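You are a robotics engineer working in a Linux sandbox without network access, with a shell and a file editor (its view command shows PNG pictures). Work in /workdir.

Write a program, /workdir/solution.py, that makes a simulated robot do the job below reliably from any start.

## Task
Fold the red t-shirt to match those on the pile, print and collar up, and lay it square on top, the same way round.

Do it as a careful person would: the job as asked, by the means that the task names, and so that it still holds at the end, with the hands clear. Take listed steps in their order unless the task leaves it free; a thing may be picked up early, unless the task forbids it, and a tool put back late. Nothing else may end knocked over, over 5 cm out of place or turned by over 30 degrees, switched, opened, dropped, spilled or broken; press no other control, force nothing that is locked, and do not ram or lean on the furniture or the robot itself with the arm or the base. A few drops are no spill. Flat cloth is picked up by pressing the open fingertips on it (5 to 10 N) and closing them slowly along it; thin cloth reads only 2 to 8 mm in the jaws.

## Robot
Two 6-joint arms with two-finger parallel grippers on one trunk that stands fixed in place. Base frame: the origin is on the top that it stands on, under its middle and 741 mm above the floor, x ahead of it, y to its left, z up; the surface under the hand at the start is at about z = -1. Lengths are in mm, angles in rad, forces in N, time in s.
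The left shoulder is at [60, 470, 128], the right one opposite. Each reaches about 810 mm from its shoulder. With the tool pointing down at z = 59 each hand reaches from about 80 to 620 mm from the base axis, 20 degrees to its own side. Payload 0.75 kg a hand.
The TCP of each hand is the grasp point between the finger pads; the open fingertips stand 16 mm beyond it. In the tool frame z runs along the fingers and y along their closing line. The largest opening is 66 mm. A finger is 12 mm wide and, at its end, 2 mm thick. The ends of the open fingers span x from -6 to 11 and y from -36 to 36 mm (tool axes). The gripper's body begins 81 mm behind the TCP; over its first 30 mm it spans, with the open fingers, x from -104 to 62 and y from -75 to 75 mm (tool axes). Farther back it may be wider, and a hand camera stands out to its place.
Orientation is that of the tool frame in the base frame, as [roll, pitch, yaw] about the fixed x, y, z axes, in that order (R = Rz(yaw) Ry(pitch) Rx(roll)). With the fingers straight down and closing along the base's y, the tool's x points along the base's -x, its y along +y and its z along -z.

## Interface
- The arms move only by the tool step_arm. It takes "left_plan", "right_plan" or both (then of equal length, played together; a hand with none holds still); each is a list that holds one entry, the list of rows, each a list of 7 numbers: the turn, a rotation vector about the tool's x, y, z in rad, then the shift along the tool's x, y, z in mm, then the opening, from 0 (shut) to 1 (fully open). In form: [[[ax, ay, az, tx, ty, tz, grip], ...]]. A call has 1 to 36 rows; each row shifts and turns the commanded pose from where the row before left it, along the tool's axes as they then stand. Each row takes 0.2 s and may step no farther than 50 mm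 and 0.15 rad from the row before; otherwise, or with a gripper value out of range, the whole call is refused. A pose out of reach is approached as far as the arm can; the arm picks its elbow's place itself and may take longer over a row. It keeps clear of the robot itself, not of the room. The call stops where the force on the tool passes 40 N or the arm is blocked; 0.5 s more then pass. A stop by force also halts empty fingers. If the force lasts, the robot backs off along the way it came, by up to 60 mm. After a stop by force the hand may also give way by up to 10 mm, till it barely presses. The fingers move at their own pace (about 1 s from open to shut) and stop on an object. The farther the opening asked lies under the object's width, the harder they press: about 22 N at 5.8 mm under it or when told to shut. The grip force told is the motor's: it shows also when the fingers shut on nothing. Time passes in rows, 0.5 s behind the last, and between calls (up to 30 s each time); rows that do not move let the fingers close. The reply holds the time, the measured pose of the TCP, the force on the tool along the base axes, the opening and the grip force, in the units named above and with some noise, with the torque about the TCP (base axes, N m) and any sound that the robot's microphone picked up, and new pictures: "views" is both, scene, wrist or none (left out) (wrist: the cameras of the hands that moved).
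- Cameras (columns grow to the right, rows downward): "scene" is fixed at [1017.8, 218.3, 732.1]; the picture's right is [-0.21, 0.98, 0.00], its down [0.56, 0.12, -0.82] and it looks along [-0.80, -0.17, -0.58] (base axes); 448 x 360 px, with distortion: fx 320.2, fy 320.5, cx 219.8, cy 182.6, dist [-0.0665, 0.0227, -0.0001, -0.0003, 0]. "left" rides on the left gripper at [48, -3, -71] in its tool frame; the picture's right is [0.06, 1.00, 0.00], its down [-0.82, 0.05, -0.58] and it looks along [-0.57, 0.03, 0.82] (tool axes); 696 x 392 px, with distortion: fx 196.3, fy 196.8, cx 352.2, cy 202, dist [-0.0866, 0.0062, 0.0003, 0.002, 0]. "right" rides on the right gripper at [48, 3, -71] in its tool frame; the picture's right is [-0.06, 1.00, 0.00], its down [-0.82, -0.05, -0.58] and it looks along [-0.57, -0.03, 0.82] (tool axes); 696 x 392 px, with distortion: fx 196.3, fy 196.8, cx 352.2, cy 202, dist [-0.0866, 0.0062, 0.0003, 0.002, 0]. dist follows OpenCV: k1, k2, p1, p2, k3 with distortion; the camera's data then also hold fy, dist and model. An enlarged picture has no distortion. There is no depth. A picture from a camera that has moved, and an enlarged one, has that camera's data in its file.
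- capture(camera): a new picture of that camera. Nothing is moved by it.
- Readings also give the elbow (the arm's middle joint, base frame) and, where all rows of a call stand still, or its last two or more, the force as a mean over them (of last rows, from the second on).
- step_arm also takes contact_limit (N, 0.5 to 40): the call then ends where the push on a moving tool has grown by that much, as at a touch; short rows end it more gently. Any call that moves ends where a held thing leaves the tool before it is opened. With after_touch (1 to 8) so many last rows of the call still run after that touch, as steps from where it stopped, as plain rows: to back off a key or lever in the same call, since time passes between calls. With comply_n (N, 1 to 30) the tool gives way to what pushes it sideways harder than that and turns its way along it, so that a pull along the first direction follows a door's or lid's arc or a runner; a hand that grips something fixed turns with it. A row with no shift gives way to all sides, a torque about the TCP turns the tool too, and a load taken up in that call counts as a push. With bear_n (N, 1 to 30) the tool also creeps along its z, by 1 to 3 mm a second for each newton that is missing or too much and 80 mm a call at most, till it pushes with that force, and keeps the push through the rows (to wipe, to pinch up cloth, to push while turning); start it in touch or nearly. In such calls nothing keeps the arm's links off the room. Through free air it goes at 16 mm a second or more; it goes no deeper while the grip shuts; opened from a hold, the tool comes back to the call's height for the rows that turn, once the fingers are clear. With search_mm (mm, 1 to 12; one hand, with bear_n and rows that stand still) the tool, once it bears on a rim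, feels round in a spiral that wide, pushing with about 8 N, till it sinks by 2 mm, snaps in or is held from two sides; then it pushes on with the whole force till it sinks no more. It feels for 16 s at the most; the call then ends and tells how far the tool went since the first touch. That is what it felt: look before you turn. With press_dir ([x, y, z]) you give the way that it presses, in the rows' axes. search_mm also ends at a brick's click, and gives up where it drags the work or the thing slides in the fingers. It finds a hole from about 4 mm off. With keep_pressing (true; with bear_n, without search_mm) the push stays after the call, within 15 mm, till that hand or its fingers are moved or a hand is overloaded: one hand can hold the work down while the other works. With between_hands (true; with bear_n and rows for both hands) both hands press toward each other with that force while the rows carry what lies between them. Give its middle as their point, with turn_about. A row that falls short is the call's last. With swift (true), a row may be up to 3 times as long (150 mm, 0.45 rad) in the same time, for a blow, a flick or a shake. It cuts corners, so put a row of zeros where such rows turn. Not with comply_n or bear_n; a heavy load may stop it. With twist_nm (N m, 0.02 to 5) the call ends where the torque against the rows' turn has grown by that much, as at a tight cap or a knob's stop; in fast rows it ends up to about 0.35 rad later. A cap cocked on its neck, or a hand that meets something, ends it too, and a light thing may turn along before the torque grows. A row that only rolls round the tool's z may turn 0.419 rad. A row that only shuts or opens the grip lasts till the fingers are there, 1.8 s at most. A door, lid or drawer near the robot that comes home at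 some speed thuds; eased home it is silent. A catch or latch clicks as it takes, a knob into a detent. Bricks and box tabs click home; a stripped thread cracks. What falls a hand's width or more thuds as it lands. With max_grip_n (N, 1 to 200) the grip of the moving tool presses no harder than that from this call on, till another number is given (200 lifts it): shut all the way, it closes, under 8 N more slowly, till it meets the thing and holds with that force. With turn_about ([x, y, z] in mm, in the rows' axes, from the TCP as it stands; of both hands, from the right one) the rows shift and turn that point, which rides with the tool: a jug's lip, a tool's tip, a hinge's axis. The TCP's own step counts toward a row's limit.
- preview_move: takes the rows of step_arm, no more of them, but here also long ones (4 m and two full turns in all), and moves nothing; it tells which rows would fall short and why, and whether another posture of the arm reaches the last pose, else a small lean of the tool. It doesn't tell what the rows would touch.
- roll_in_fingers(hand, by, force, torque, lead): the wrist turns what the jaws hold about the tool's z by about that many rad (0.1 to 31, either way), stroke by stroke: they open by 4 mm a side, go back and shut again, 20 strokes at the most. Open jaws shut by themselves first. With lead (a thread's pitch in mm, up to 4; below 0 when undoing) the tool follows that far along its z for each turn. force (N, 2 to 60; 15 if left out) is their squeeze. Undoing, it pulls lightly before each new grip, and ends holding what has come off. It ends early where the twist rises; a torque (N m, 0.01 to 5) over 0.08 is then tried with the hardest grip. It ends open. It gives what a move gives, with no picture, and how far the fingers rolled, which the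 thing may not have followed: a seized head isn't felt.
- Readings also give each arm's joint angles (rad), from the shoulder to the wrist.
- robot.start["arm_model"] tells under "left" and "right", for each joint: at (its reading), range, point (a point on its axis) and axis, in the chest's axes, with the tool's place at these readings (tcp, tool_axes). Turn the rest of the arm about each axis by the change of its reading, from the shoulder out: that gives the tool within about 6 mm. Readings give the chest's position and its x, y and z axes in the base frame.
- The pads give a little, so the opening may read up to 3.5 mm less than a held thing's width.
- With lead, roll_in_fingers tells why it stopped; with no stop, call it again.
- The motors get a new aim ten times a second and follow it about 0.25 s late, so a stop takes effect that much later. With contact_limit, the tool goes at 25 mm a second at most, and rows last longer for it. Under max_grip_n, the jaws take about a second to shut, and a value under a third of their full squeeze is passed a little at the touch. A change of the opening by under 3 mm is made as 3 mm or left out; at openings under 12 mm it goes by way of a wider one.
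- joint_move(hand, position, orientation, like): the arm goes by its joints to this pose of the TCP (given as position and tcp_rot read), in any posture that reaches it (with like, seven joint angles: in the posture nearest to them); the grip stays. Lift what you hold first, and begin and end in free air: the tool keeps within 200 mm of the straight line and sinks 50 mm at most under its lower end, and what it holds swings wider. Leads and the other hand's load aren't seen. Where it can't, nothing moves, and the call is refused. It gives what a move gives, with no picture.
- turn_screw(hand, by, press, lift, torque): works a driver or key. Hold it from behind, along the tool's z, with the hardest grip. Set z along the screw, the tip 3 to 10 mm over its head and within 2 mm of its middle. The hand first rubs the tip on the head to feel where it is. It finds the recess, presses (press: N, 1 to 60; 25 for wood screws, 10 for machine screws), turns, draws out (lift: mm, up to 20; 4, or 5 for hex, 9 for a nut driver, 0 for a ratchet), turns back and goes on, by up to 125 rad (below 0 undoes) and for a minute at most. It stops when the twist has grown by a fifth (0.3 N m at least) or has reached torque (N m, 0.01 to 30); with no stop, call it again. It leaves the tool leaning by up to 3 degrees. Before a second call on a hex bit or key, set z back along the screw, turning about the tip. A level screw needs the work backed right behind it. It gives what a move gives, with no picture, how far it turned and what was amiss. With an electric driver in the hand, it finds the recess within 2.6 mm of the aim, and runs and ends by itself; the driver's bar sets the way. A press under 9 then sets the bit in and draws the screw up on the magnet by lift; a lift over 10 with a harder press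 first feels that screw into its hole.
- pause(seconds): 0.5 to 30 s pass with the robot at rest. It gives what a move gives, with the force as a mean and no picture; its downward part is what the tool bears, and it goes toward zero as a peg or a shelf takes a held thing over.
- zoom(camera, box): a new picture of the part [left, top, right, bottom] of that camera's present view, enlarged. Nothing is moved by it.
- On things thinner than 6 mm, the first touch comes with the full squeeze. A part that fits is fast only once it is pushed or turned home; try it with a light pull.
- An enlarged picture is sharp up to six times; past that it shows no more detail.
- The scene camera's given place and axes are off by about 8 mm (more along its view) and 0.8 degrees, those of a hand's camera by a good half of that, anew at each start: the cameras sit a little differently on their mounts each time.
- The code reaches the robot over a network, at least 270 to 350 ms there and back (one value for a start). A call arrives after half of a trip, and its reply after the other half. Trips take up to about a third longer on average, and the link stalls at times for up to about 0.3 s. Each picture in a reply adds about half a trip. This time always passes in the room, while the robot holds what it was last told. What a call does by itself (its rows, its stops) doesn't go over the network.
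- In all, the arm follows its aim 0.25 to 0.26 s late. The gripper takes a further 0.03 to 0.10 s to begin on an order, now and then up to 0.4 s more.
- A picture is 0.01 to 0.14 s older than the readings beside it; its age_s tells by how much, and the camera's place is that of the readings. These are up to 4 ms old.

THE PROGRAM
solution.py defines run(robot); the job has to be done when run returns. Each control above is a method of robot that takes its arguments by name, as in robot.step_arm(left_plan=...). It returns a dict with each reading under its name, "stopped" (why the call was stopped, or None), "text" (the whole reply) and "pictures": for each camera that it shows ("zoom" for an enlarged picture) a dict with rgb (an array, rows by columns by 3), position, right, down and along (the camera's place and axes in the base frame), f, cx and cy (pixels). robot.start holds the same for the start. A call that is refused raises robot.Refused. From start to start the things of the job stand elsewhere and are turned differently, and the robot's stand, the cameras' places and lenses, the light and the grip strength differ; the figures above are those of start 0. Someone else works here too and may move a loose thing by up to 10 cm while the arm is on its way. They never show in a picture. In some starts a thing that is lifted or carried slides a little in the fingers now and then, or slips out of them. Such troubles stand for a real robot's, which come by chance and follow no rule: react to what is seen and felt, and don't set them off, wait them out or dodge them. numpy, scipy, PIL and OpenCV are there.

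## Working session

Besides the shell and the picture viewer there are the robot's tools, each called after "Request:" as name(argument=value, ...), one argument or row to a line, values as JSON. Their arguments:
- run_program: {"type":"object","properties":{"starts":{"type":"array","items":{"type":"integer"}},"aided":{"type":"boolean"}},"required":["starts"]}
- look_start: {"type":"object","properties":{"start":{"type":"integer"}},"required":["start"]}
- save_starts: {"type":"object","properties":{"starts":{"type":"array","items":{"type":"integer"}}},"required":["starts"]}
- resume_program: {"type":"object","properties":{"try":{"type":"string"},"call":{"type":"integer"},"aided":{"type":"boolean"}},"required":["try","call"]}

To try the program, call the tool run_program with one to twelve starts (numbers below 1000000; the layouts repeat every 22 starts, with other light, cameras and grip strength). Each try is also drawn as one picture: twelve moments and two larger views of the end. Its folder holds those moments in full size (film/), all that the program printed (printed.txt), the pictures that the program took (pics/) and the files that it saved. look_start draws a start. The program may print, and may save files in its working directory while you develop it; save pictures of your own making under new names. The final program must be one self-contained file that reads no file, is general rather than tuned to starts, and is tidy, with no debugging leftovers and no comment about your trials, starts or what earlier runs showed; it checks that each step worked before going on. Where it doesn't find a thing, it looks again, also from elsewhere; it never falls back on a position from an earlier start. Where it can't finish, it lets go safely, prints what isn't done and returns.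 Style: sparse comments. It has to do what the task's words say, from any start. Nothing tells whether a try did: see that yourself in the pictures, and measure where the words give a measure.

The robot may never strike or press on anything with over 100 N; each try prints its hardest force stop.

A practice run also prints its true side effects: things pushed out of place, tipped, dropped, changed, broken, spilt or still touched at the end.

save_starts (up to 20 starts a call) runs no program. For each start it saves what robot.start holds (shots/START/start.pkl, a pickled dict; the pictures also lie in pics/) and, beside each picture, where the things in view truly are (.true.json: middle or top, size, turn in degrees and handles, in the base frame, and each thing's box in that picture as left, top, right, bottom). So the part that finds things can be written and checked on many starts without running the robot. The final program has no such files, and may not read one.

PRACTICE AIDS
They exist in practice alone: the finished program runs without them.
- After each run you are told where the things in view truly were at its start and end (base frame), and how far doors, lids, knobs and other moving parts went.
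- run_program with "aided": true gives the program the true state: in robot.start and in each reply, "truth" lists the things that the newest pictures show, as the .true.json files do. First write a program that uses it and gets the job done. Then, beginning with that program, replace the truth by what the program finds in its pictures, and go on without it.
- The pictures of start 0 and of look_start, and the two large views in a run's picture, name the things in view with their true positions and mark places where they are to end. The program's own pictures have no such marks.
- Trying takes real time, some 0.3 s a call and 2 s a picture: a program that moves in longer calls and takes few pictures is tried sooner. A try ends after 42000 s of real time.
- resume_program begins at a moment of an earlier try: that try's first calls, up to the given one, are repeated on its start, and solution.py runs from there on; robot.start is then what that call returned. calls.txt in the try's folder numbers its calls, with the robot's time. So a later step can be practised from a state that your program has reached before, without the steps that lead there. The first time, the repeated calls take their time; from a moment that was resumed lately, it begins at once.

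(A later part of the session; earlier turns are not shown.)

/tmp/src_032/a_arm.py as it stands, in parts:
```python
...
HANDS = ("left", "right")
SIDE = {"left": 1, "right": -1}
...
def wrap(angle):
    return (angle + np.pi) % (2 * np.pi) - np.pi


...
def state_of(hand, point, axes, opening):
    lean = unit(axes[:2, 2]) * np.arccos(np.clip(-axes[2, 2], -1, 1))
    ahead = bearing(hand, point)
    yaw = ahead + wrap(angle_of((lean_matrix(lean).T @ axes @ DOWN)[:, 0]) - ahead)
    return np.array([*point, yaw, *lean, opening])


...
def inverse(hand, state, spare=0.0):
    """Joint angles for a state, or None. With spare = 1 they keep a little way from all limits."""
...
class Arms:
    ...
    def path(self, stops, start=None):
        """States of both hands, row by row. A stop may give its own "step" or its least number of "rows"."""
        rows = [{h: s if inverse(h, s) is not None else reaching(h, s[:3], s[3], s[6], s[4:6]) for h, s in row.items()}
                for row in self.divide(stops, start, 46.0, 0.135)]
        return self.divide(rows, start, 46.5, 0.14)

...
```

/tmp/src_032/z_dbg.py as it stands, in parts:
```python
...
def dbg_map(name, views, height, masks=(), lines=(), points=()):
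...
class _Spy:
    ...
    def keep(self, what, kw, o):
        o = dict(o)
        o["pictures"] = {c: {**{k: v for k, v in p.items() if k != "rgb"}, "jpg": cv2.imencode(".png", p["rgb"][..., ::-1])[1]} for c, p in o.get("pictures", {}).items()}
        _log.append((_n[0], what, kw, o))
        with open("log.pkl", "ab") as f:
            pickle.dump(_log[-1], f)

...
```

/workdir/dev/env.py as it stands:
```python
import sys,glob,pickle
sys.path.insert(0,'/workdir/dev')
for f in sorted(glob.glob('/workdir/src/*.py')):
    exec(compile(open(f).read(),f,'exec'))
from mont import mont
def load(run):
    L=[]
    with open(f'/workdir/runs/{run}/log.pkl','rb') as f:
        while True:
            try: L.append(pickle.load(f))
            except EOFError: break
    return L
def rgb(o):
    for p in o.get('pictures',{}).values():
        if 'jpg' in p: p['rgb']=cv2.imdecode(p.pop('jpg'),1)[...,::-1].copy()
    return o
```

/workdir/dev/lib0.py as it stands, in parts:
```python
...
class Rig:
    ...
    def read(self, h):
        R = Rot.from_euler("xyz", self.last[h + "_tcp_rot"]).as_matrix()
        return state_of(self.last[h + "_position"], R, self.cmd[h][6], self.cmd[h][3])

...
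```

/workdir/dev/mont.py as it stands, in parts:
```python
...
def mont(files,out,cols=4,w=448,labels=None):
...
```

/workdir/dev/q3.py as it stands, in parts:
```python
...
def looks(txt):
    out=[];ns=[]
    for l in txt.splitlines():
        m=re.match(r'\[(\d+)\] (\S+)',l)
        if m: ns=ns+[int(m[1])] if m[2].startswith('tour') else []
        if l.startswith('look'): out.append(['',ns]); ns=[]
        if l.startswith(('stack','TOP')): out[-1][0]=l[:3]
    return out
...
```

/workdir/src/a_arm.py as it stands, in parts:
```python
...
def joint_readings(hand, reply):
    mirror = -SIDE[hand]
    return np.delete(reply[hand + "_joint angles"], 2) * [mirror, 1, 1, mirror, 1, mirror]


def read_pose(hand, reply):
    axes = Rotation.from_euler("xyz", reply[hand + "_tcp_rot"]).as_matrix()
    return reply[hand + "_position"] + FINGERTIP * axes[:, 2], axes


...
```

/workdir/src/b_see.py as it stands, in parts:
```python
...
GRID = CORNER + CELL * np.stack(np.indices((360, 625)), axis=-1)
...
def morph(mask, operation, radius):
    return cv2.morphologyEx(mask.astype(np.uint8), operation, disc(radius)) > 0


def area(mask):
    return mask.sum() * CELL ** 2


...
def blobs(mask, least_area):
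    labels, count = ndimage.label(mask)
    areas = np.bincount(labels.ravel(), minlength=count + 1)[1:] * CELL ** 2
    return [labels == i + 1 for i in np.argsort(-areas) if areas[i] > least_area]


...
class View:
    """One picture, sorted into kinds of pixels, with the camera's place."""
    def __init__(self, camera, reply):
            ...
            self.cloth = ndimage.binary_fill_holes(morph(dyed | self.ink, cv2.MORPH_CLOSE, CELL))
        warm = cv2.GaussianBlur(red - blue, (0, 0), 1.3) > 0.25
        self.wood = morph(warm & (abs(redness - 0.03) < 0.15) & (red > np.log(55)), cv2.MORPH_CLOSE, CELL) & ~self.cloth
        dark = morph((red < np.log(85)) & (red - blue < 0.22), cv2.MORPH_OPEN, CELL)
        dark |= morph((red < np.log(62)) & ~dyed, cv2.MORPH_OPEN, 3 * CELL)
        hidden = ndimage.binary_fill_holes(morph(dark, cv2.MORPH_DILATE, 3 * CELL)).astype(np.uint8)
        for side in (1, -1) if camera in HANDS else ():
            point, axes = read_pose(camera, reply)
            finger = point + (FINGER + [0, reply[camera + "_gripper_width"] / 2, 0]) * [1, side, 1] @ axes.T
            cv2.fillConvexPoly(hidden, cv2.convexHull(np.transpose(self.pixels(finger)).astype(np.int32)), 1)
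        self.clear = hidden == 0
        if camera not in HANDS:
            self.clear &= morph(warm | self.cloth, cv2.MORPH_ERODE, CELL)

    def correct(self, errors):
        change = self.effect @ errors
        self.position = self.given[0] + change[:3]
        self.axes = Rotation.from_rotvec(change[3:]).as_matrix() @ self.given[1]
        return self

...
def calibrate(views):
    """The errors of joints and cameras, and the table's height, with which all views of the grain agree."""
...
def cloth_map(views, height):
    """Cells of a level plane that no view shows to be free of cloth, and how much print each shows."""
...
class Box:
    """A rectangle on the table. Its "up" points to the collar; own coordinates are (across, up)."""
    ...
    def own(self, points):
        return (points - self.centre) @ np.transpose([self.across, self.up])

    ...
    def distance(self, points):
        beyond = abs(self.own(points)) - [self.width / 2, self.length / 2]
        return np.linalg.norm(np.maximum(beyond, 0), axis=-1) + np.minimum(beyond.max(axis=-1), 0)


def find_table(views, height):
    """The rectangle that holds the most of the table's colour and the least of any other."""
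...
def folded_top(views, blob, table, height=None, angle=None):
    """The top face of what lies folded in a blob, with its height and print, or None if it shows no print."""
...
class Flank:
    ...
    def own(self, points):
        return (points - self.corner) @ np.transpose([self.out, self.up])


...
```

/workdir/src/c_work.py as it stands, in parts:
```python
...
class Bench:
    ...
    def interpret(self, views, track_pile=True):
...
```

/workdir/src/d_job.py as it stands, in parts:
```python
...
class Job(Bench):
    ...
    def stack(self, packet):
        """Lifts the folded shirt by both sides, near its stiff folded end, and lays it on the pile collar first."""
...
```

Request:
run_program(
  starts=[2200,2201,2202,2203,2204,2205,2206,2207,2208,2209,2210],
)

```text
start 2200: the program ran to its end; ended at 1029 s after 267 calls; force stops 3, the hardest at 48 N; side effects: none; picture: runs/032_start2200/film.png
truly, at the start (base frame, mm): red t-shirt middle [428.0, -251.0, 21.0], its own corners (two of the hem, then the upper outer ends) [[504.0, -277.0, -8.0], [441.0, -223.0, -5.0], [446.0, -167.0, -8.0], [477.0, -344.0, -8.0]], the middle of its top edge [331.0, -220.0, 0.0], 18% lying open; folded red t-shirt middle [290.0, 248.0, 22.0], turned 80.0 degrees; folded red t-shirt middle [281.0, 252.0, 1.0], turned 77.0 degrees
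truly, at the end (base frame, mm): red t-shirt middle [282.0, 245.0, 48.0], its own corners (two of the hem, then the upper outer ends) [[194.0, 230.0, 45.0], [221.0, 338.0, 38.0], [260.0, 235.0, 60.0], [311.0, 222.0, 48.0]], the middle of its top edge [142.0, 263.0, 30.0], 29% lying open; folded red t-shirt middle [277.0, 258.0, 22.0], turned 78.0 degrees; folded red t-shirt middle [268.0, 262.0, 1.0], turned 75.0 degrees
Setback: the left hand does not hold the cloth.
The shirt lies folded on the pile.

start 2201: the program ran to its end; ended at 379 s after 99 calls; force stops 0; side effects: none; picture: runs/032_start2201/film.png
truly, at the start (base frame, mm): red t-shirt middle [323.0, -238.0, 27.0], its own corners (two of the hem, then the upper outer ends) [[398.0, -266.0, -1.0], [337.0, -210.0, 2.0], [344.0, -154.0, -2.0], [369.0, -332.0, -2.0]], the middle of its top edge [227.0, -203.0, 6.0], 18% lying open; folded red t-shirt middle [181.0, 214.0, 28.0], turned 102.0 degrees; folded red t-shirt middle [170.0, 204.0, 7.0], turned 99.0 degrees
truly, at the end (base frame, mm): red t-shirt middle [187.0, 219.0, 52.0], its own corners (two of the hem, then the upper outer ends) [[120.0, 147.0, 51.0], [114.0, 239.0, 51.0], [149.0, 180.0, 56.0], [150.0, 220.0, 44.0]], the middle of its top edge [69.0, 193.0, 38.0], 29% lying open; folded red t-shirt middle [184.0, 225.0, 28.0], turned 104.0 degrees; folded red t-shirt middle [174.0, 213.0, 7.0], turned 101.0 degrees
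The shirt lies folded on the pile.

start 2202: the program ran to its end; ended at 497 s after 132 calls; force stops 0; side effects: none; picture: runs/032_start2202/film.png
truly, at the start (base frame, mm): red t-shirt middle [293.0, -13.0, 25.0], its own corners (two of the hem, then the upper outer ends) [[359.0, -59.0, -3.0], [313.0, 10.0, 0.0], [334.0, 63.0, -4.0], [314.0, -116.0, -4.0]], the middle of its top edge [208.0, 44.0, 4.0], 18% lying open
truly, at the end (base frame, mm): red t-shirt middle [389.0, 463.0, 49.0], its own corners (two of the hem, then the upper outer ends) [[319.0, 349.0, 39.0], [346.0, 529.0, 51.0], [298.0, 487.0, 37.0], [450.0, 450.0, 43.0]], the middle of its top edge [244.0, 416.0, 23.0], 32% lying open; folded red t-shirt middle [379.0, 444.0, 26.0], turned 98.0 degrees; folded red t-shirt middle [368.0, 443.0, 5.0], turned 97.0 degrees
The shirt lies folded on the pile.

start 2203: the program ran to its end; ended at 383 s after 104 calls; force stops 0; side effects: none; picture: runs/032_start2203/film.png
truly, at the start (base frame, mm): red t-shirt middle [319.0, -258.0, 22.0], its own corners (two of the hem, then the upper outer ends) [[399.0, -271.0, -6.0], [328.0, -229.0, -3.0], [323.0, -172.0, -7.0], [383.0, -342.0, -7.0]], the middle of its top edge [219.0, -244.0, 1.0], 18% lying open; folded red t-shirt middle [402.0, 345.0, 23.0], turned 113.0 degrees; folded red t-shirt middle [394.0, 337.0, 2.0], turned 111.0 degrees
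truly, at the end (base frame, mm): red t-shirt middle [427.0, 346.0, 47.0], its own corners (two of the hem, then the upper outer ends) [[369.0, 267.0, 48.0], [346.0, 383.0, 51.0], [385.0, 331.0, 47.0], [444.0, 285.0, 46.0]], the middle of its top edge [303.0, 313.0, 35.0], 31% lying open; folded red t-shirt middle [419.0, 340.0, 23.0], turned 108.0 degrees; folded red t-shirt middle [406.0, 335.0, 2.0], turned 106.0 degrees
The shirt lies folded on the pile.

start 2204: the program ran to its end; ended at 404 s after 109 calls; force stops 1, the hardest at 40 N; side effects: none; picture: runs/032_start2204/film.png
truly, at the start (base frame, mm): red t-shirt middle [364.0, -283.0, 25.0], its own corners (two of the hem, then the upper outer ends) [[437.0, -317.0, -3.0], [380.0, -256.0, 0.0], [391.0, -201.0, -4.0], [403.0, -380.0, -4.0]], the middle of its top edge [271.0, -241.0, 5.0], 18% lying open; folded red t-shirt middle [322.0, 112.0, 27.0], turned 86.0 degrees
truly, at the end (base frame, mm): red t-shirt middle [340.0, 94.0, 52.0], its own corners (two of the hem, then the upper outer ends) [[253.0, 7.0, 47.0], [276.0, 168.0, 54.0], [277.0, 60.0, 52.0], [364.0, 60.0, 56.0]], the middle of its top edge [234.0, 37.0, 44.0], 30% lying open
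Setback: a move ended early: stopped in row 12 (left hand): the force on the tool passed its limit at 40 N (the readings are from after the stop); the commanded pose is now the measured one.
The shirt lies folded on the pile.

start 2205: the program ran to its end; ended at 384 s after 101 calls; force stops 0; side effects: none; picture: runs/032_start2205/film.png
truly, at the start (base frame, mm): red t-shirt middle [278.0, -218.0, 28.0], its own corners (two of the hem, then the upper outer ends) [[357.0, -202.0, -1.0], [275.0, -187.0, 2.0], [251.0, -136.0, -1.0], [367.0, -274.0, -1.0]], the middle of its top edge [178.0, -240.0, 7.0], 18% lying open; folded red t-shirt middle [262.0, 222.0, 29.0], turned 97.0 degrees; folded red t-shirt middle [250.0, 214.0, 8.0], turned 95.0 degrees
truly, at the end (base frame, mm): red t-shirt middle [275.0, 231.0, 52.0], its own corners (two of the hem, then the upper outer ends) [[202.0, 170.0, 49.0], [202.0, 275.0, 46.0], [206.0, 203.0, 61.0], [251.0, 215.0, 44.0]], the middle of its top edge [148.0, 216.0, 30.0], 31% lying open; folded red t-shirt middle [273.0, 234.0, 29.0], turned 94.0 degrees; folded red t-shirt middle [265.0, 229.0, 8.0], turned 92.0 degrees
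The shirt lies folded on the pile.

start 2206: the program ran to its end; ended at 382 s after 100 calls; force stops 0; side effects: none; picture: runs/032_start2206/film.png
truly, at the start (base frame, mm): red t-shirt middle [352.0, -207.0, 20.0], its own corners (two of the hem, then the upper outer ends) [[432.0, -218.0, -8.0], [360.0, -177.0, -5.0], [354.0, -121.0, -9.0], [418.0, -289.0, -9.0]], the middle of its top edge [251.0, -195.0, 0.0], 18% lying open; folded red t-shirt middle [243.0, 210.0, 22.0], turned 118.0 degrees; folded red t-shirt middle [236.0, 201.0, 1.0], turned 116.0 degrees
truly, at the end (base frame, mm): red t-shirt middle [250.0, 233.0, 45.0], its own corners (two of the hem, then the upper outer ends) [[187.0, 107.0, 40.0], [150.0, 275.0, 40.0], [194.0, 202.0, 45.0], [267.0, 161.0, 50.0]], the middle of its top edge [143.0, 179.0, 33.0], 31% lying open; folded red t-shirt middle [245.0, 226.0, 22.0], turned 117.0 degrees; folded red t-shirt middle [239.0, 218.0, 1.0], turned 114.0 degrees
The shirt lies folded on the pile.

start 2207: the program ran to its end; ended at 394 s after 108 calls; force stops 0; side effects: none; picture: runs/032_start2207/film.png
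truly, at the start (base frame, mm): red t-shirt middle [339.0, -201.0, 22.0], its own corners (two of the hem, then the upper outer ends) [[403.0, -250.0, -6.0], [360.0, -179.0, -3.0], [382.0, -127.0, -7.0], [356.0, -305.0, -7.0]], the middle of its top edge [256.0, -141.0, 1.0], 18% lying open; folded red t-shirt middle [357.0, 224.0, 23.0], turned 107.0 degrees; folded red t-shirt middle [348.0, 212.0, 2.0], turned 105.0 degrees
truly, at the end (base frame, mm): red t-shirt middle [359.0, 194.0, 46.0], its own corners (two of the hem, then the upper outer ends) [[302.0, 106.0, 42.0], [281.0, 235.0, 54.0], [317.0, 211.0, 43.0], [333.0, 171.0, 38.0]], the middle of its top edge [235.0, 157.0, 24.0], 31% lying open; folded red t-shirt middle [359.0, 195.0, 23.0], turned 107.0 degrees; folded red t-shirt middle [349.0, 188.0, 2.0], turned 104.0 degrees
The shirt lies folded on the pile.

start 2208: the program ran to its end; ended at 375 s after 99 calls; force stops 0; side effects: none; picture: runs/032_start2208/film.png
truly, at the start (base frame, mm): red t-shirt middle [250.0, -8.0, 29.0], its own corners (two of the hem, then the upper outer ends) [[327.0, -29.0, 0.0], [261.0, 21.0, 3.0], [263.0, 78.0, 0.0], [304.0, -98.0, 0.0]], the middle of its top edge [151.0, 18.0, 8.0], 18% lying open; folded red t-shirt middle [367.0, 366.0, 30.0], turned 66.0 degrees; folded red t-shirt middle [357.0, 366.0, 9.0], turned 64.0 degrees
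truly, at the end (base frame, mm): red t-shirt middle [372.0, 362.0, 53.0], its own corners (two of the hem, then the upper outer ends) [[266.0, 337.0, 49.0], [354.0, 450.0, 53.0], [318.0, 405.0, 53.0], [329.0, 356.0, 50.0]], the middle of its top edge [251.0, 408.0, 39.0], 32% lying open; folded red t-shirt middle [369.0, 366.0, 30.0], turned 64.0 degrees; folded red t-shirt middle [360.0, 368.0, 9.0], turned 62.0 degrees
The shirt lies folded on the pile.

start 2209: the program ran to its end; ended at 424 s after 111 calls; force stops 0; side effects: none; picture: runs/032_start2209/film.png
truly, at the start (base frame, mm): red t-shirt middle [117.0, 153.0, 23.0], its own corners (two of the hem, then the upper outer ends) [[39.0, 171.0, -5.0], [107.0, 124.0, -2.0], [108.0, 67.0, -6.0], [59.0, 241.0, -6.0]], the middle of its top edge [217.0, 132.0, 2.0], 18% lying open; folded red t-shirt middle [219.0, -259.0, 24.0], turned -104.0 degrees; folded red t-shirt middle [229.0, -260.0, 3.0], turned -106.0 degrees
truly, at the end (base frame, mm): red t-shirt middle [206.0, -260.0, 48.0], its own corners (two of the hem, then the upper outer ends) [[296.0, -199.0, 45.0], [233.0, -375.0, 22.0], [215.0, -277.0, 40.0], [260.0, -267.0, 50.0]], the middle of its top edge [337.0, -306.0, 33.0], 33% lying open; folded red t-shirt middle [219.0, -259.0, 24.0], turned -104.0 degrees; folded red t-shirt middle [229.0, -260.0, 3.0], turned -106.0 degrees
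The shirt lies folded on the pile.

start 2210: the program ran to its end; ended at 409 s after 106 calls; force stops 1, the hardest at 40 N; side effects: none; picture: runs/032_start2210/film.png
truly, at the start (base frame, mm): red t-shirt middle [341.0, 15.0, 21.0], its own corners (two of the hem, then the upper outer ends) [[421.0, 6.0, -7.0], [348.0, 45.0, -4.0], [341.0, 102.0, -8.0], [409.0, -65.0, -8.0]], the middle of its top edge [240.0, 25.0, 0.0], 17% lying open; folded red t-shirt middle [311.0, 380.0, 22.0], turned 103.0 degrees; folded red t-shirt middle [301.0, 367.0, 1.0], turned 100.0 degrees
truly, at the end (base frame, mm): red t-shirt middle [344.0, 379.0, 46.0], its own corners (two of the hem, then the upper outer ends) [[278.0, 285.0, 44.0], [294.0, 441.0, 52.0], [292.0, 390.0, 47.0], [313.0, 313.0, 45.0]], the middle of its top edge [217.0, 367.0, 35.0], 33% lying open; folded red t-shirt middle [333.0, 377.0, 22.0], turned 88.0 degrees; folded red t-shirt middle [325.0, 382.0, 1.0], turned 89.0 degrees
Setback: a move ended early: stopped in row 14 (left hand): the force on the tool passed its limit at 40 N (the readings are from after the stop); the commanded pose is now the measured one.
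The shirt lies folded on the pile.
```

```bash
cd /workdir && ls runs/032_start2204 runs/032_start2204/film; ls runs/032_start2204/pics | tail -24; cat runs/032_start2204/pics/$(ls runs/032_start2204/pics | grep json | tail -1); cat dev/fin.py
```

```text
runs/032_start2204:
calls.txt
film
film.png
pics
printed.txt
solution.py

runs/032_start2204/film:
00_0s.png
01_28s.png
02_67s.png
03_83s.png
04_114s.png
05_145s.png
06_183s.png
07_238s.png
08_283s.png
09_320s.png
10_367s.png
11_404s.png
124_scene.json
124_scene.png
127_left.json
127_left.png
127_right.json
127_right.png
128_left.json
128_left.png
128_right.json
128_right.png
129_left.json
129_left.png
129_right.json
129_right.png
129_scene.json
129_scene.png
130_left.json
130_left.png
131_left.json
131_left.png
132_left.json
132_left.png
132_scene.json
132_scene.png
{"position": [971.0, 363.5, 679.9], "right": [-0.352, 0.936, 0.0], "down": [0.4662, 0.1753, -0.8671], "along": [-0.8116, -0.3052, -0.4981], "f": 350.5, "cx": 219.8, "cy": 182.6, "fy": 350.9, "dist": [-0.0665, 0.0227, -0.0001, -0.0003, 0], "model": "radial", "age_s": 0.074}"""python3 dev/fin.py run : the stack's carries and the looks after it"""
exec(open('/workdir/dev/env.py').read())
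import re
r=sys.argv[1]; L={n:o for n,w,k,o in load(r) if o}; txt=open(f'runs/{r}/verbose.txt').read()
c=[int(x) for x in re.findall(r'^\[(\d+)\] carry<stack',txt,re.M)][-4]
ims=[]
for n,cam in ((c,'scene'),(c,'left'),(c,'right'),(c+1,'scene'),(c+5,'right'),(c+7,'right'),(c+8,'left'),(c+9,'left'),(c+10,'left')):
    im=rgb(L[n])['pictures'][cam]['rgb'][...,::-1]
    if cam=='scene': im=im[190:360,140:440]
    ims.append(im.copy())
mont(ims,'pics/a.png',3,560)
```

View /workdir/runs/032_start2200/film.png

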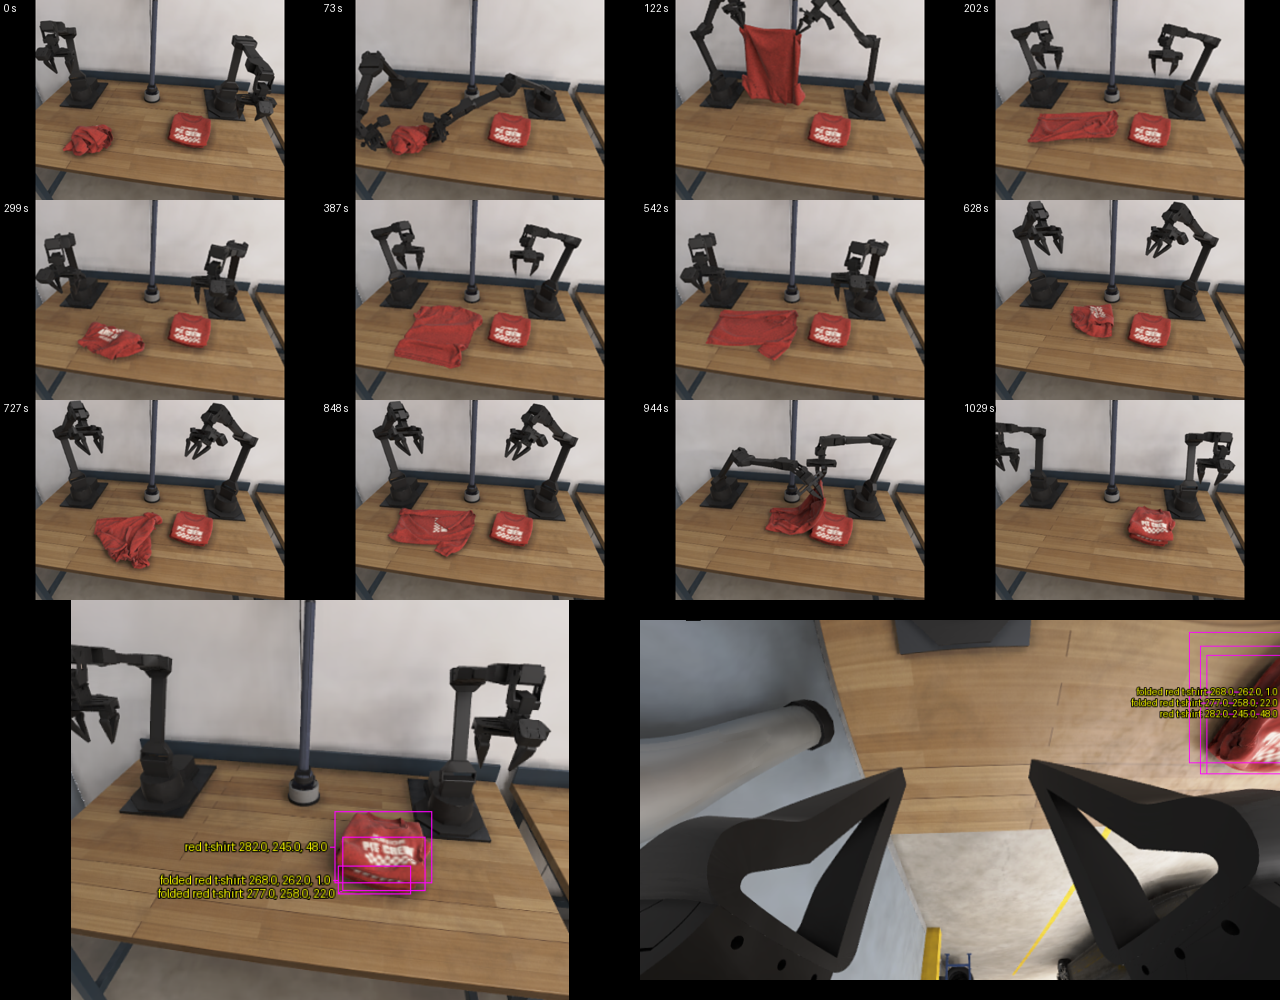

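```bash
cd /workdir && cat dev/env.py dev/mont.py dev/ends.py | cut -c1-220; ls runs/032_start2204/pics | grep png | tr '\n' ' ' | sed 's/.png//g; s/eft//g; s/ight//g; s/cene//g'; cat runs/032_start2204/pics/132_left.json; head -5 runs/032_start2204/calls.txt
```

```text
import sys,glob,pickle
sys.path.insert(0,'/workdir/dev')
for f in sorted(glob.glob('/workdir/src/*.py')):
    exec(compile(open(f).read(),f,'exec'))
from mont import mont
def load(run):
    L=[]
    with open(f'/workdir/runs/{run}/log.pkl','rb') as f:
        while True:
            try: L.append(pickle.load(f))
            except EOFError: break
    return L
def rgb(o):
    for p in o.get('pictures',{}).values():
        if 'jpg' in p: p['rgb']=cv2.imdecode(p.pop('jpg'),1)[...,::-1].copy()
    return o
import sys,cv2,numpy as np,glob,os
def mont(files,out,cols=4,w=448,labels=None):
    ims=[]
    for i,f in enumerate(files):
        m=cv2.imread(f) if isinstance(f,str) else f
        m=cv2.resize(m,(w,int(m.shape[0]*w/m.shape[1])),interpolation=cv2.INTER_AREA if m.shape[1]>w else cv2.INTER_CUBIC)
        t=labels[i] if labels else ((f.split('/')[-3][4:]+' '+os.path.basename(f)[:-4]) if isinstance(f,str) else '')
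        cv2.putText(m,t,(3,14),0,0.45,(0,0,0),3);cv2.putText(m,t,(3,14),0,0.45,(0,255,255),1)
        ims.append(m)
    rows=[]
    for i in range(0,len(ims),cols):
        r=ims[i:i+cols]; h=max(m.shape[0] for m in r)
        r=[np.pad(m,((0,h-m.shape[0]),(0,0),(0,0))) for m in r]+[np.zeros((h,w,3),np.uint8)]*(cols-len(r))
        rows.append(np.hstack(r))
    cv2.imwrite(out,np.vstack(rows))
if __name__=='__main__':
    mont(sys.argv[4:],sys.argv[1],int(sys.argv[2]),int(sys.argv[3]))
"""python3 dev/ends.py run cols width starts.. : packet before the stack and the pile after it"""
exec(open('/workdir/dev/env.py').read())
import re
ims=[];labs=[]
def crop(f,c,r=170):
    im=cv2.copyMakeBorder(cv2.imread(f),200,200,200,200,cv2.BORDER_CONSTANT); i,j=((np.array(c)-CORNER)/CELL*2).astype(int)+200; k=int(r/CELL*2)
    return im[i-k:i+k,j-k:j+k]
for s in sys.argv[4:]:
    d=f'/workdir/runs/{int(sys.argv[1]):03d}_start{s}'; txt=open(d+'/verbose.txt').read()
    n=None
    for l in txt.splitlines():
        m=re.match(r'look (\d+) .*pile \[ *([-\d.]+) +([-\d.]+)',l)
        if m: n,p=int(m[1]),(float(m[2]),float(m[3]))
        m=re.match(r'stack \[ *([-\d.]+) +([-\d.]+)',l)
        if m and not os.environ.get('NOP'): ims.append(crop(f'{d}/m{n:03d}_look.jpg',(float(m[1]),float(m[2])))); labs.append(f'{s} {n}')
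        if l.startswith('TOP'): ims.append(crop(f'{d}/m{n:03d}_end.jpg',p)); labs.append(f'{s} {n} end'); print(s,l)
mont(ims,'/workdir/pics/a.png',int(sys.argv[2]),int(sys.argv[3]),labs)
000_l 000_r 000_s 001_l 001_r 002_l 002_r 003_l 003_r 005_l 005_r 006_l 006_r 008_l 008_r 009_l 009_r 010_l 010_r 012_l 012_r 013_l 013_r 014_l 014_r 014_s 020_l 020_r 020_s 024_l 024_r 025_l 025_r 027_l 027_r 027_s 028_l 029_l 031_l 031_s 032_l 032_r 044_l 044_r 045_l 045_r 047_l 047_r 047_s 048_l 048_r 058_l 058_r 059_l 059_r 060_l 060_r 060_s 061_l 061_r 070_l 070_r 071_l 071_r 072_l 072_r 072_s 073_l 073_r 080_l 080_r 081_l 081_r 083_l 083_r 083_s 085_l 085_r 090_l 090_r 090_s 093_l 093_r 094_l 094_r 096_l 096_r 096_s 097_l 097_r 112_l 112_r 113_l 113_r 114_l 114_r 114_s 115_l 116_l 117_l 117_s 118_l 118_r 118_s 121_l 121_r 122_l 122_r 123_l 123_r 123_s 124_l 124_r 124_s 127_l 127_r 128_l 128_r 129_l 129_r 129_s 130_l 131_l 132_l 132_s {"position": [233.2, 192.0, 285.7], "right": [-0.0326, 0.9988, -0.0342], "down": [0.8259, 0.0462, 0.562], "along": [0.5629, -0.0099, -0.8265], "f": 196.3, "cx": 352.2, "cy": 202.0, "fy": 196.8, "dist": [-0.0866, 0.0062, 0.0003, 0.002, 0], "model": "radial", "age_s": 0.024}1 1.5 s step_arm
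2 3.9 s step_arm
3 6.6 s step_arm
4 8.8 s step_arm
5 12.5 s step_arm
```

```bash
cd /workdir && cat > dev/replay.py <<'E'
"""python3 dev/replay.py runs/NNN_* : top views of a try of the final build, from its saved pictures"""
exec(open('/workdir/dev/env.py').read())
import json
dbg=lambda *a:None
o=load('031_start1996')[0][3]; MOUNT={}
for h in HANDS:
    p=o['pictures'][h]; R=Rotation.from_euler('xyz',o[h+'_tcp_rot']).as_matrix()
    MOUNT[h]=R.T@(np.array(p['position'])-o[h+'_position']),R.T@np.stack([p[k] for k in('right','down','along')],1)
def replies(d):
    out={}
    for f in sorted(glob.glob(d+'/pics/*.png')):
        n,c=os.path.basename(f)[:-4].split('_'); p=json.load(open(f[:-3]+'json')); p['file']=f; r=out.setdefault(int(n),{'pictures':{}}); r['pictures'][c]=p
        if c in HANDS:
            R=Rotation.from_matrix(np.stack([p[k] for k in('right','down','along')],1)@MOUNT[c][1].T); t=p['position']-R.apply(MOUNT[c][0])
            q=inverse(c,state_of(c,t+16*R.as_matrix()[:,2],R.as_matrix(),1),-3); q=np.ones(6) if q is None else q; m=-SIDE[c]
            r|={c+'_position':t,c+'_tcp_rot':R.as_euler('xyz'),c+'_gripper_width':66,c+'_joint angles':np.insert(q*[m,1,1,m,1,m],2,0)}
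    return out
def views(r):
    for p in r['pictures'].values(): p['rgb']=cv2.imread(p['file'])[...,::-1].copy()
    return [View(c,r) for c in r['pictures']]
class Still(Job):
    def __init__(s):
        class R: start=o
        super().__init__(R)
if __name__=='__main__':
  for d in sys.argv[1:]:
    RS=replies(d); ns=sorted(RS); j=Still(); V=[v for n in ns[1:12] for v in views(RS[n])]
    j.errors,j.level=calibrate(V); j.table=find_table(V,j.level); j.interpret(V); log=[]; keep=[]
    for i,n in enumerate(ns):
        P=RS[n]['pictures']
        if len(P)==3 and abs(P['left']['position'][2]-508)<40 and abs(P['right']['position'][2]-508)<40 and abs(P['left']['position'][1]-196)<50:
            close=ns[i+1:i+4] if [len(RS[k]['pictures']) for k in ns[i+1:i+4]]==[1,1,2] else []
            V=[v.correct(j.errors) for k in ns[i-2:i+1]+close for v in views(RS[k])]; cloth=cloth_map(V,j.level+6)[0]
            done=not j.stacked and close and not blobs(morph(cloth&(j.pile.distance(GRID)>40),cv2.MORPH_OPEN,8),12000)
            j.interpret(V,not done); pile=j.pile
            if done:
                top=folded_top(V,j.cloth&(pile.distance(GRID)<80),j.level,angle=pile.angle); j.stacked=True
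                low,high=np.percentile(pile.own(GRID[top.mask]),[.3,99.7],axis=0); beyond=np.array([-low,high])-[pile.width/2,pile.length/2]
                cv2.imwrite(f'{d}/m{n:03d}_end.jpg',dbg_map('',V,pile.height+20,[],[pile]))
                T=f'TOP {pile.own(top.centre).round()} {top.width:.0f} {top.length:.0f} {np.degrees(wrap(top.angle-pile.angle)):.0f} {top.height-j.level:.0f} {(pile.own(top.print)-pile.own(pile.print)).round()} {beyond.T.ravel().round()}'
                pile.height,j.beneath=top.height,Box(top.own(pile.centre),pile.angle-top.angle)
            cv2.imwrite(f'{d}/m{n:03d}_look.jpg',dbg_map('',V,j.level+6,[j.mask],[j.pile,j.table]))
            log+=[f'look {n} area {area(j.mask)} pile {pile.centre.round()} {np.degrees(pile.angle):.0f} {pile.width:.0f} {pile.length:.0f}']+([T] if done else [])
            keep.append(dict(n=n,mask=j.mask,ink=j.ink.astype(np.float16),pile=dict(vars(j.pile)),table=vars(j.table),level=j.level,errors=j.errors))
    open(d+'/verbose.txt','w').write('\n'.join(log)+'\n'); pickle.dump(keep,open(d+'/looks.pkl','wb'))
E
(python3 dev/replay.py runs/032_start220[0-3] & python3 dev/replay.py runs/032_start220[4-9] runs/032_start2210; wait) 2>&1 | tail; NOP=1 python3 dev/ends.py 032 4 450 $(seq 2200 2210)
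```

```text
2200 TOP [-8.  5.] 217 217 3 68 [18. 21.] [13.  4. -8. 10.]
2201 TOP [-7.  2.] 219 226 0 64 [ 1. 46.] [15. -0. -0.  6.]
2202 TOP [  8. -12.] 220 247 -10 64 [26. 35.] [11. 16. 25. -0.]
2203 TOP [-10.  -7.] 226 239 -3 60 [ 2. 36.] [18.  9. 15.  2.]
2204 TOP [-6. -9.] 222 208 6 72 [-9. 44.] [17.  7.  2. -1.]
2205 TOP [-1. -4.] 218 225 1 60 [ 4. 43.] [10.  5.  6.  6.]
2206 TOP [ 1. -4.] 227 227 -3 64 [ 8. 29.] [ 9. 17.  9.  3.]
2207 TOP [-3. -1.] 223 235 1 60 [ 2. 47.] [16.  7.  5.  9.]
2208 TOP [-5. -1.] 240 231 0 60 [ 2. 42.] [24. 16.  4. 10.]
2209 TOP [ 1. -3.] 241 237 2 58 [-14.  30.] [15. 26. 10.  6.]
2210 TOP [ 2. -6.] 230 229 2 64 [20. 51.] [18. 15. 11.  4.]
```

View /workdir/pics/a.png

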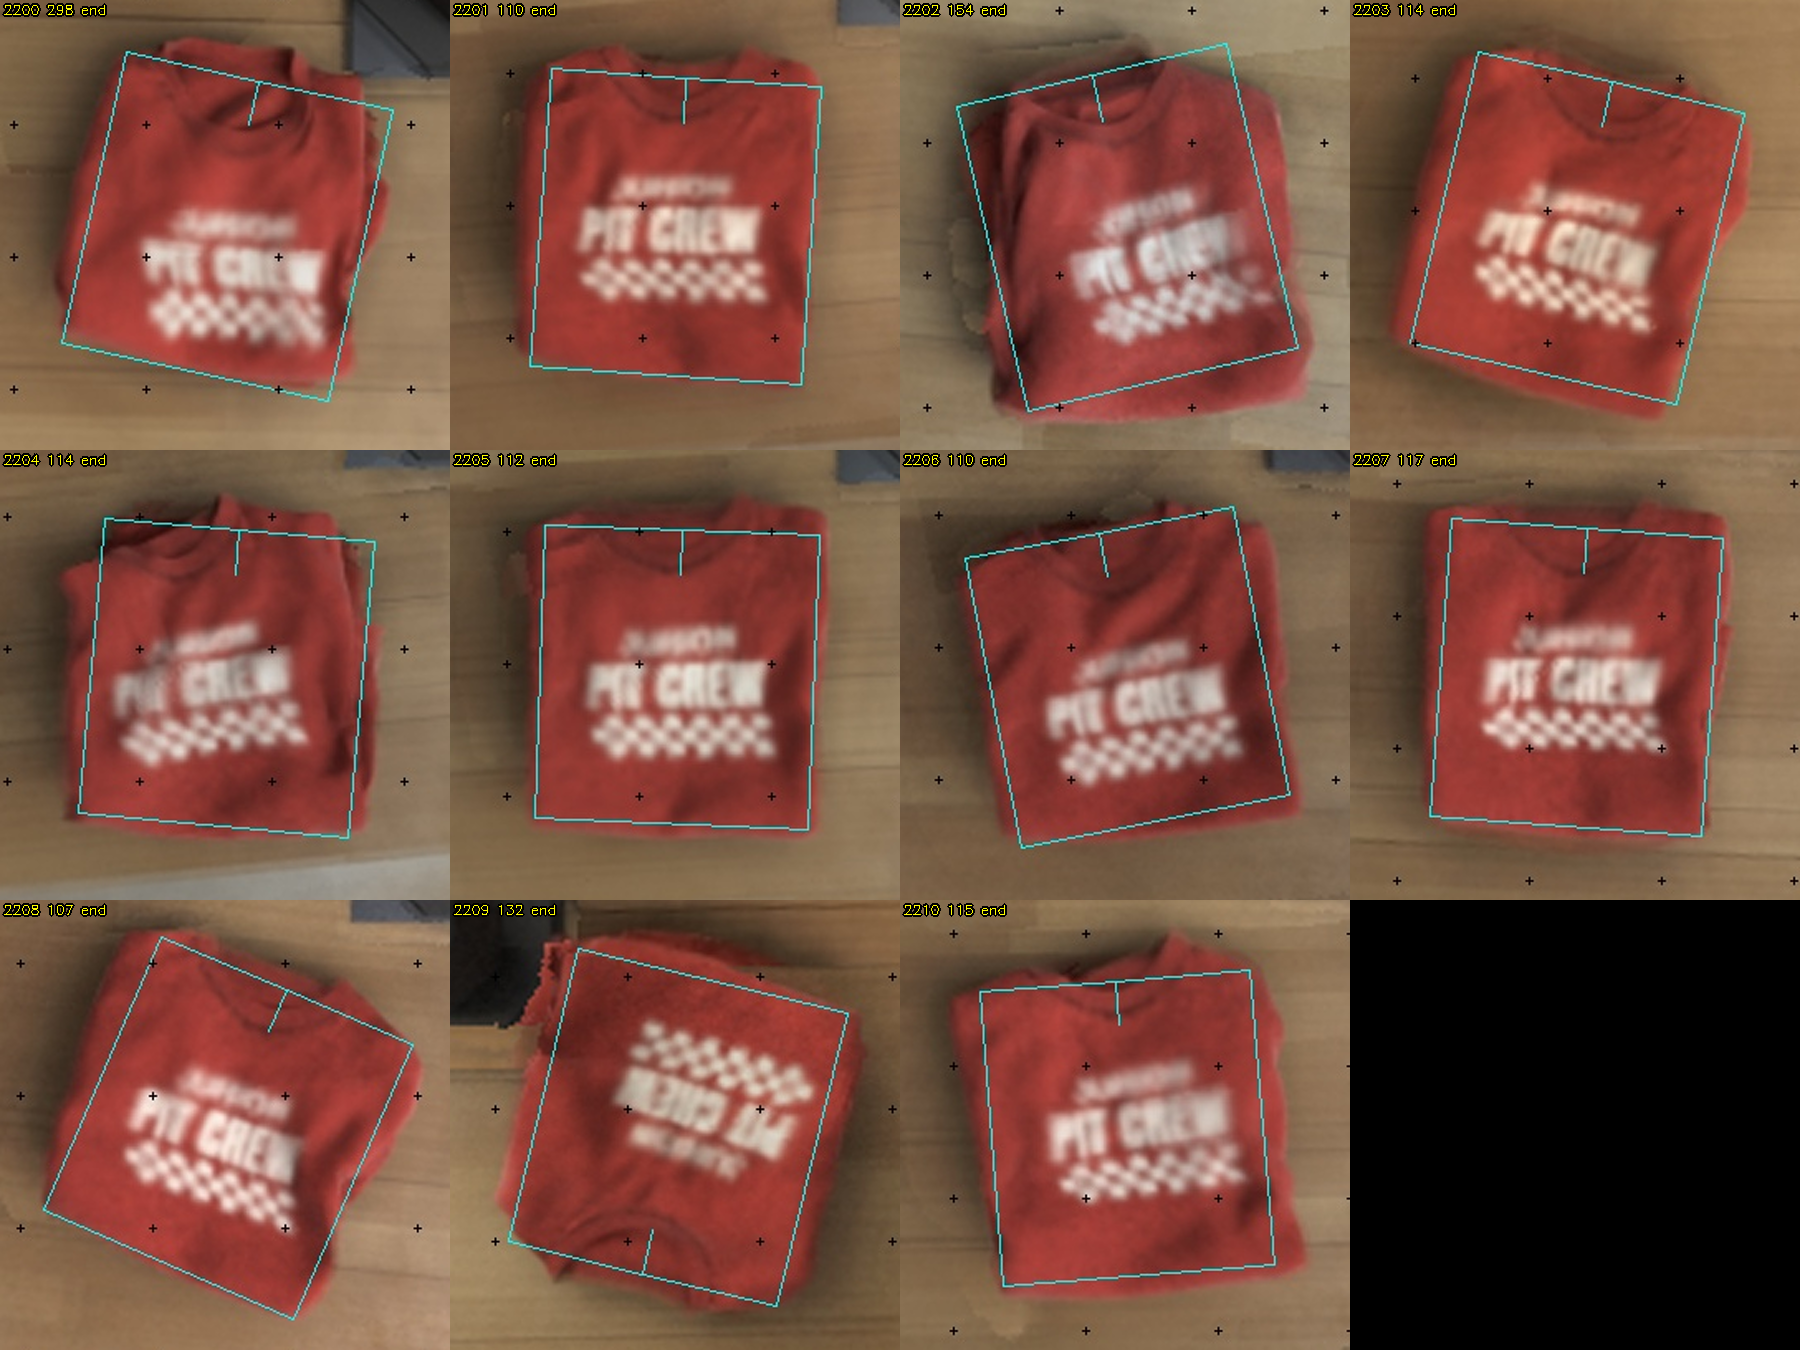

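```bash
cd /workdir && cat > dev/alll.py <<'E'
"""python3 dev/alll.py run cols width starts.. : all looks"""
import sys,glob,cv2; sys.path.insert(0,'/workdir/dev')
from mont import mont
ims=[];labs=[]
for s in sys.argv[4:]:
    s,*rng=s.split(':'); fs=sorted(glob.glob(f'/workdir/runs/{int(sys.argv[1]):03d}_start{s}/m*_look.jpg'))
    for f in fs[slice(*map(int,rng))] if rng else fs:
        ims.append(cv2.imread(f)[130:640,200:1050][:, :660] if int(s)%22 not in (9,13) else cv2.imread(f)[130:640,390:1050]); labs.append(s+' '+f[-12:-9])
mont(ims,'/workdir/pics/a.png',int(sys.argv[2]),int(sys.argv[3]),labs)
E
python3 dev/alll.py 032 6 320 2200 2202:1:9 2204:2:7
```

```text
(no output)
```

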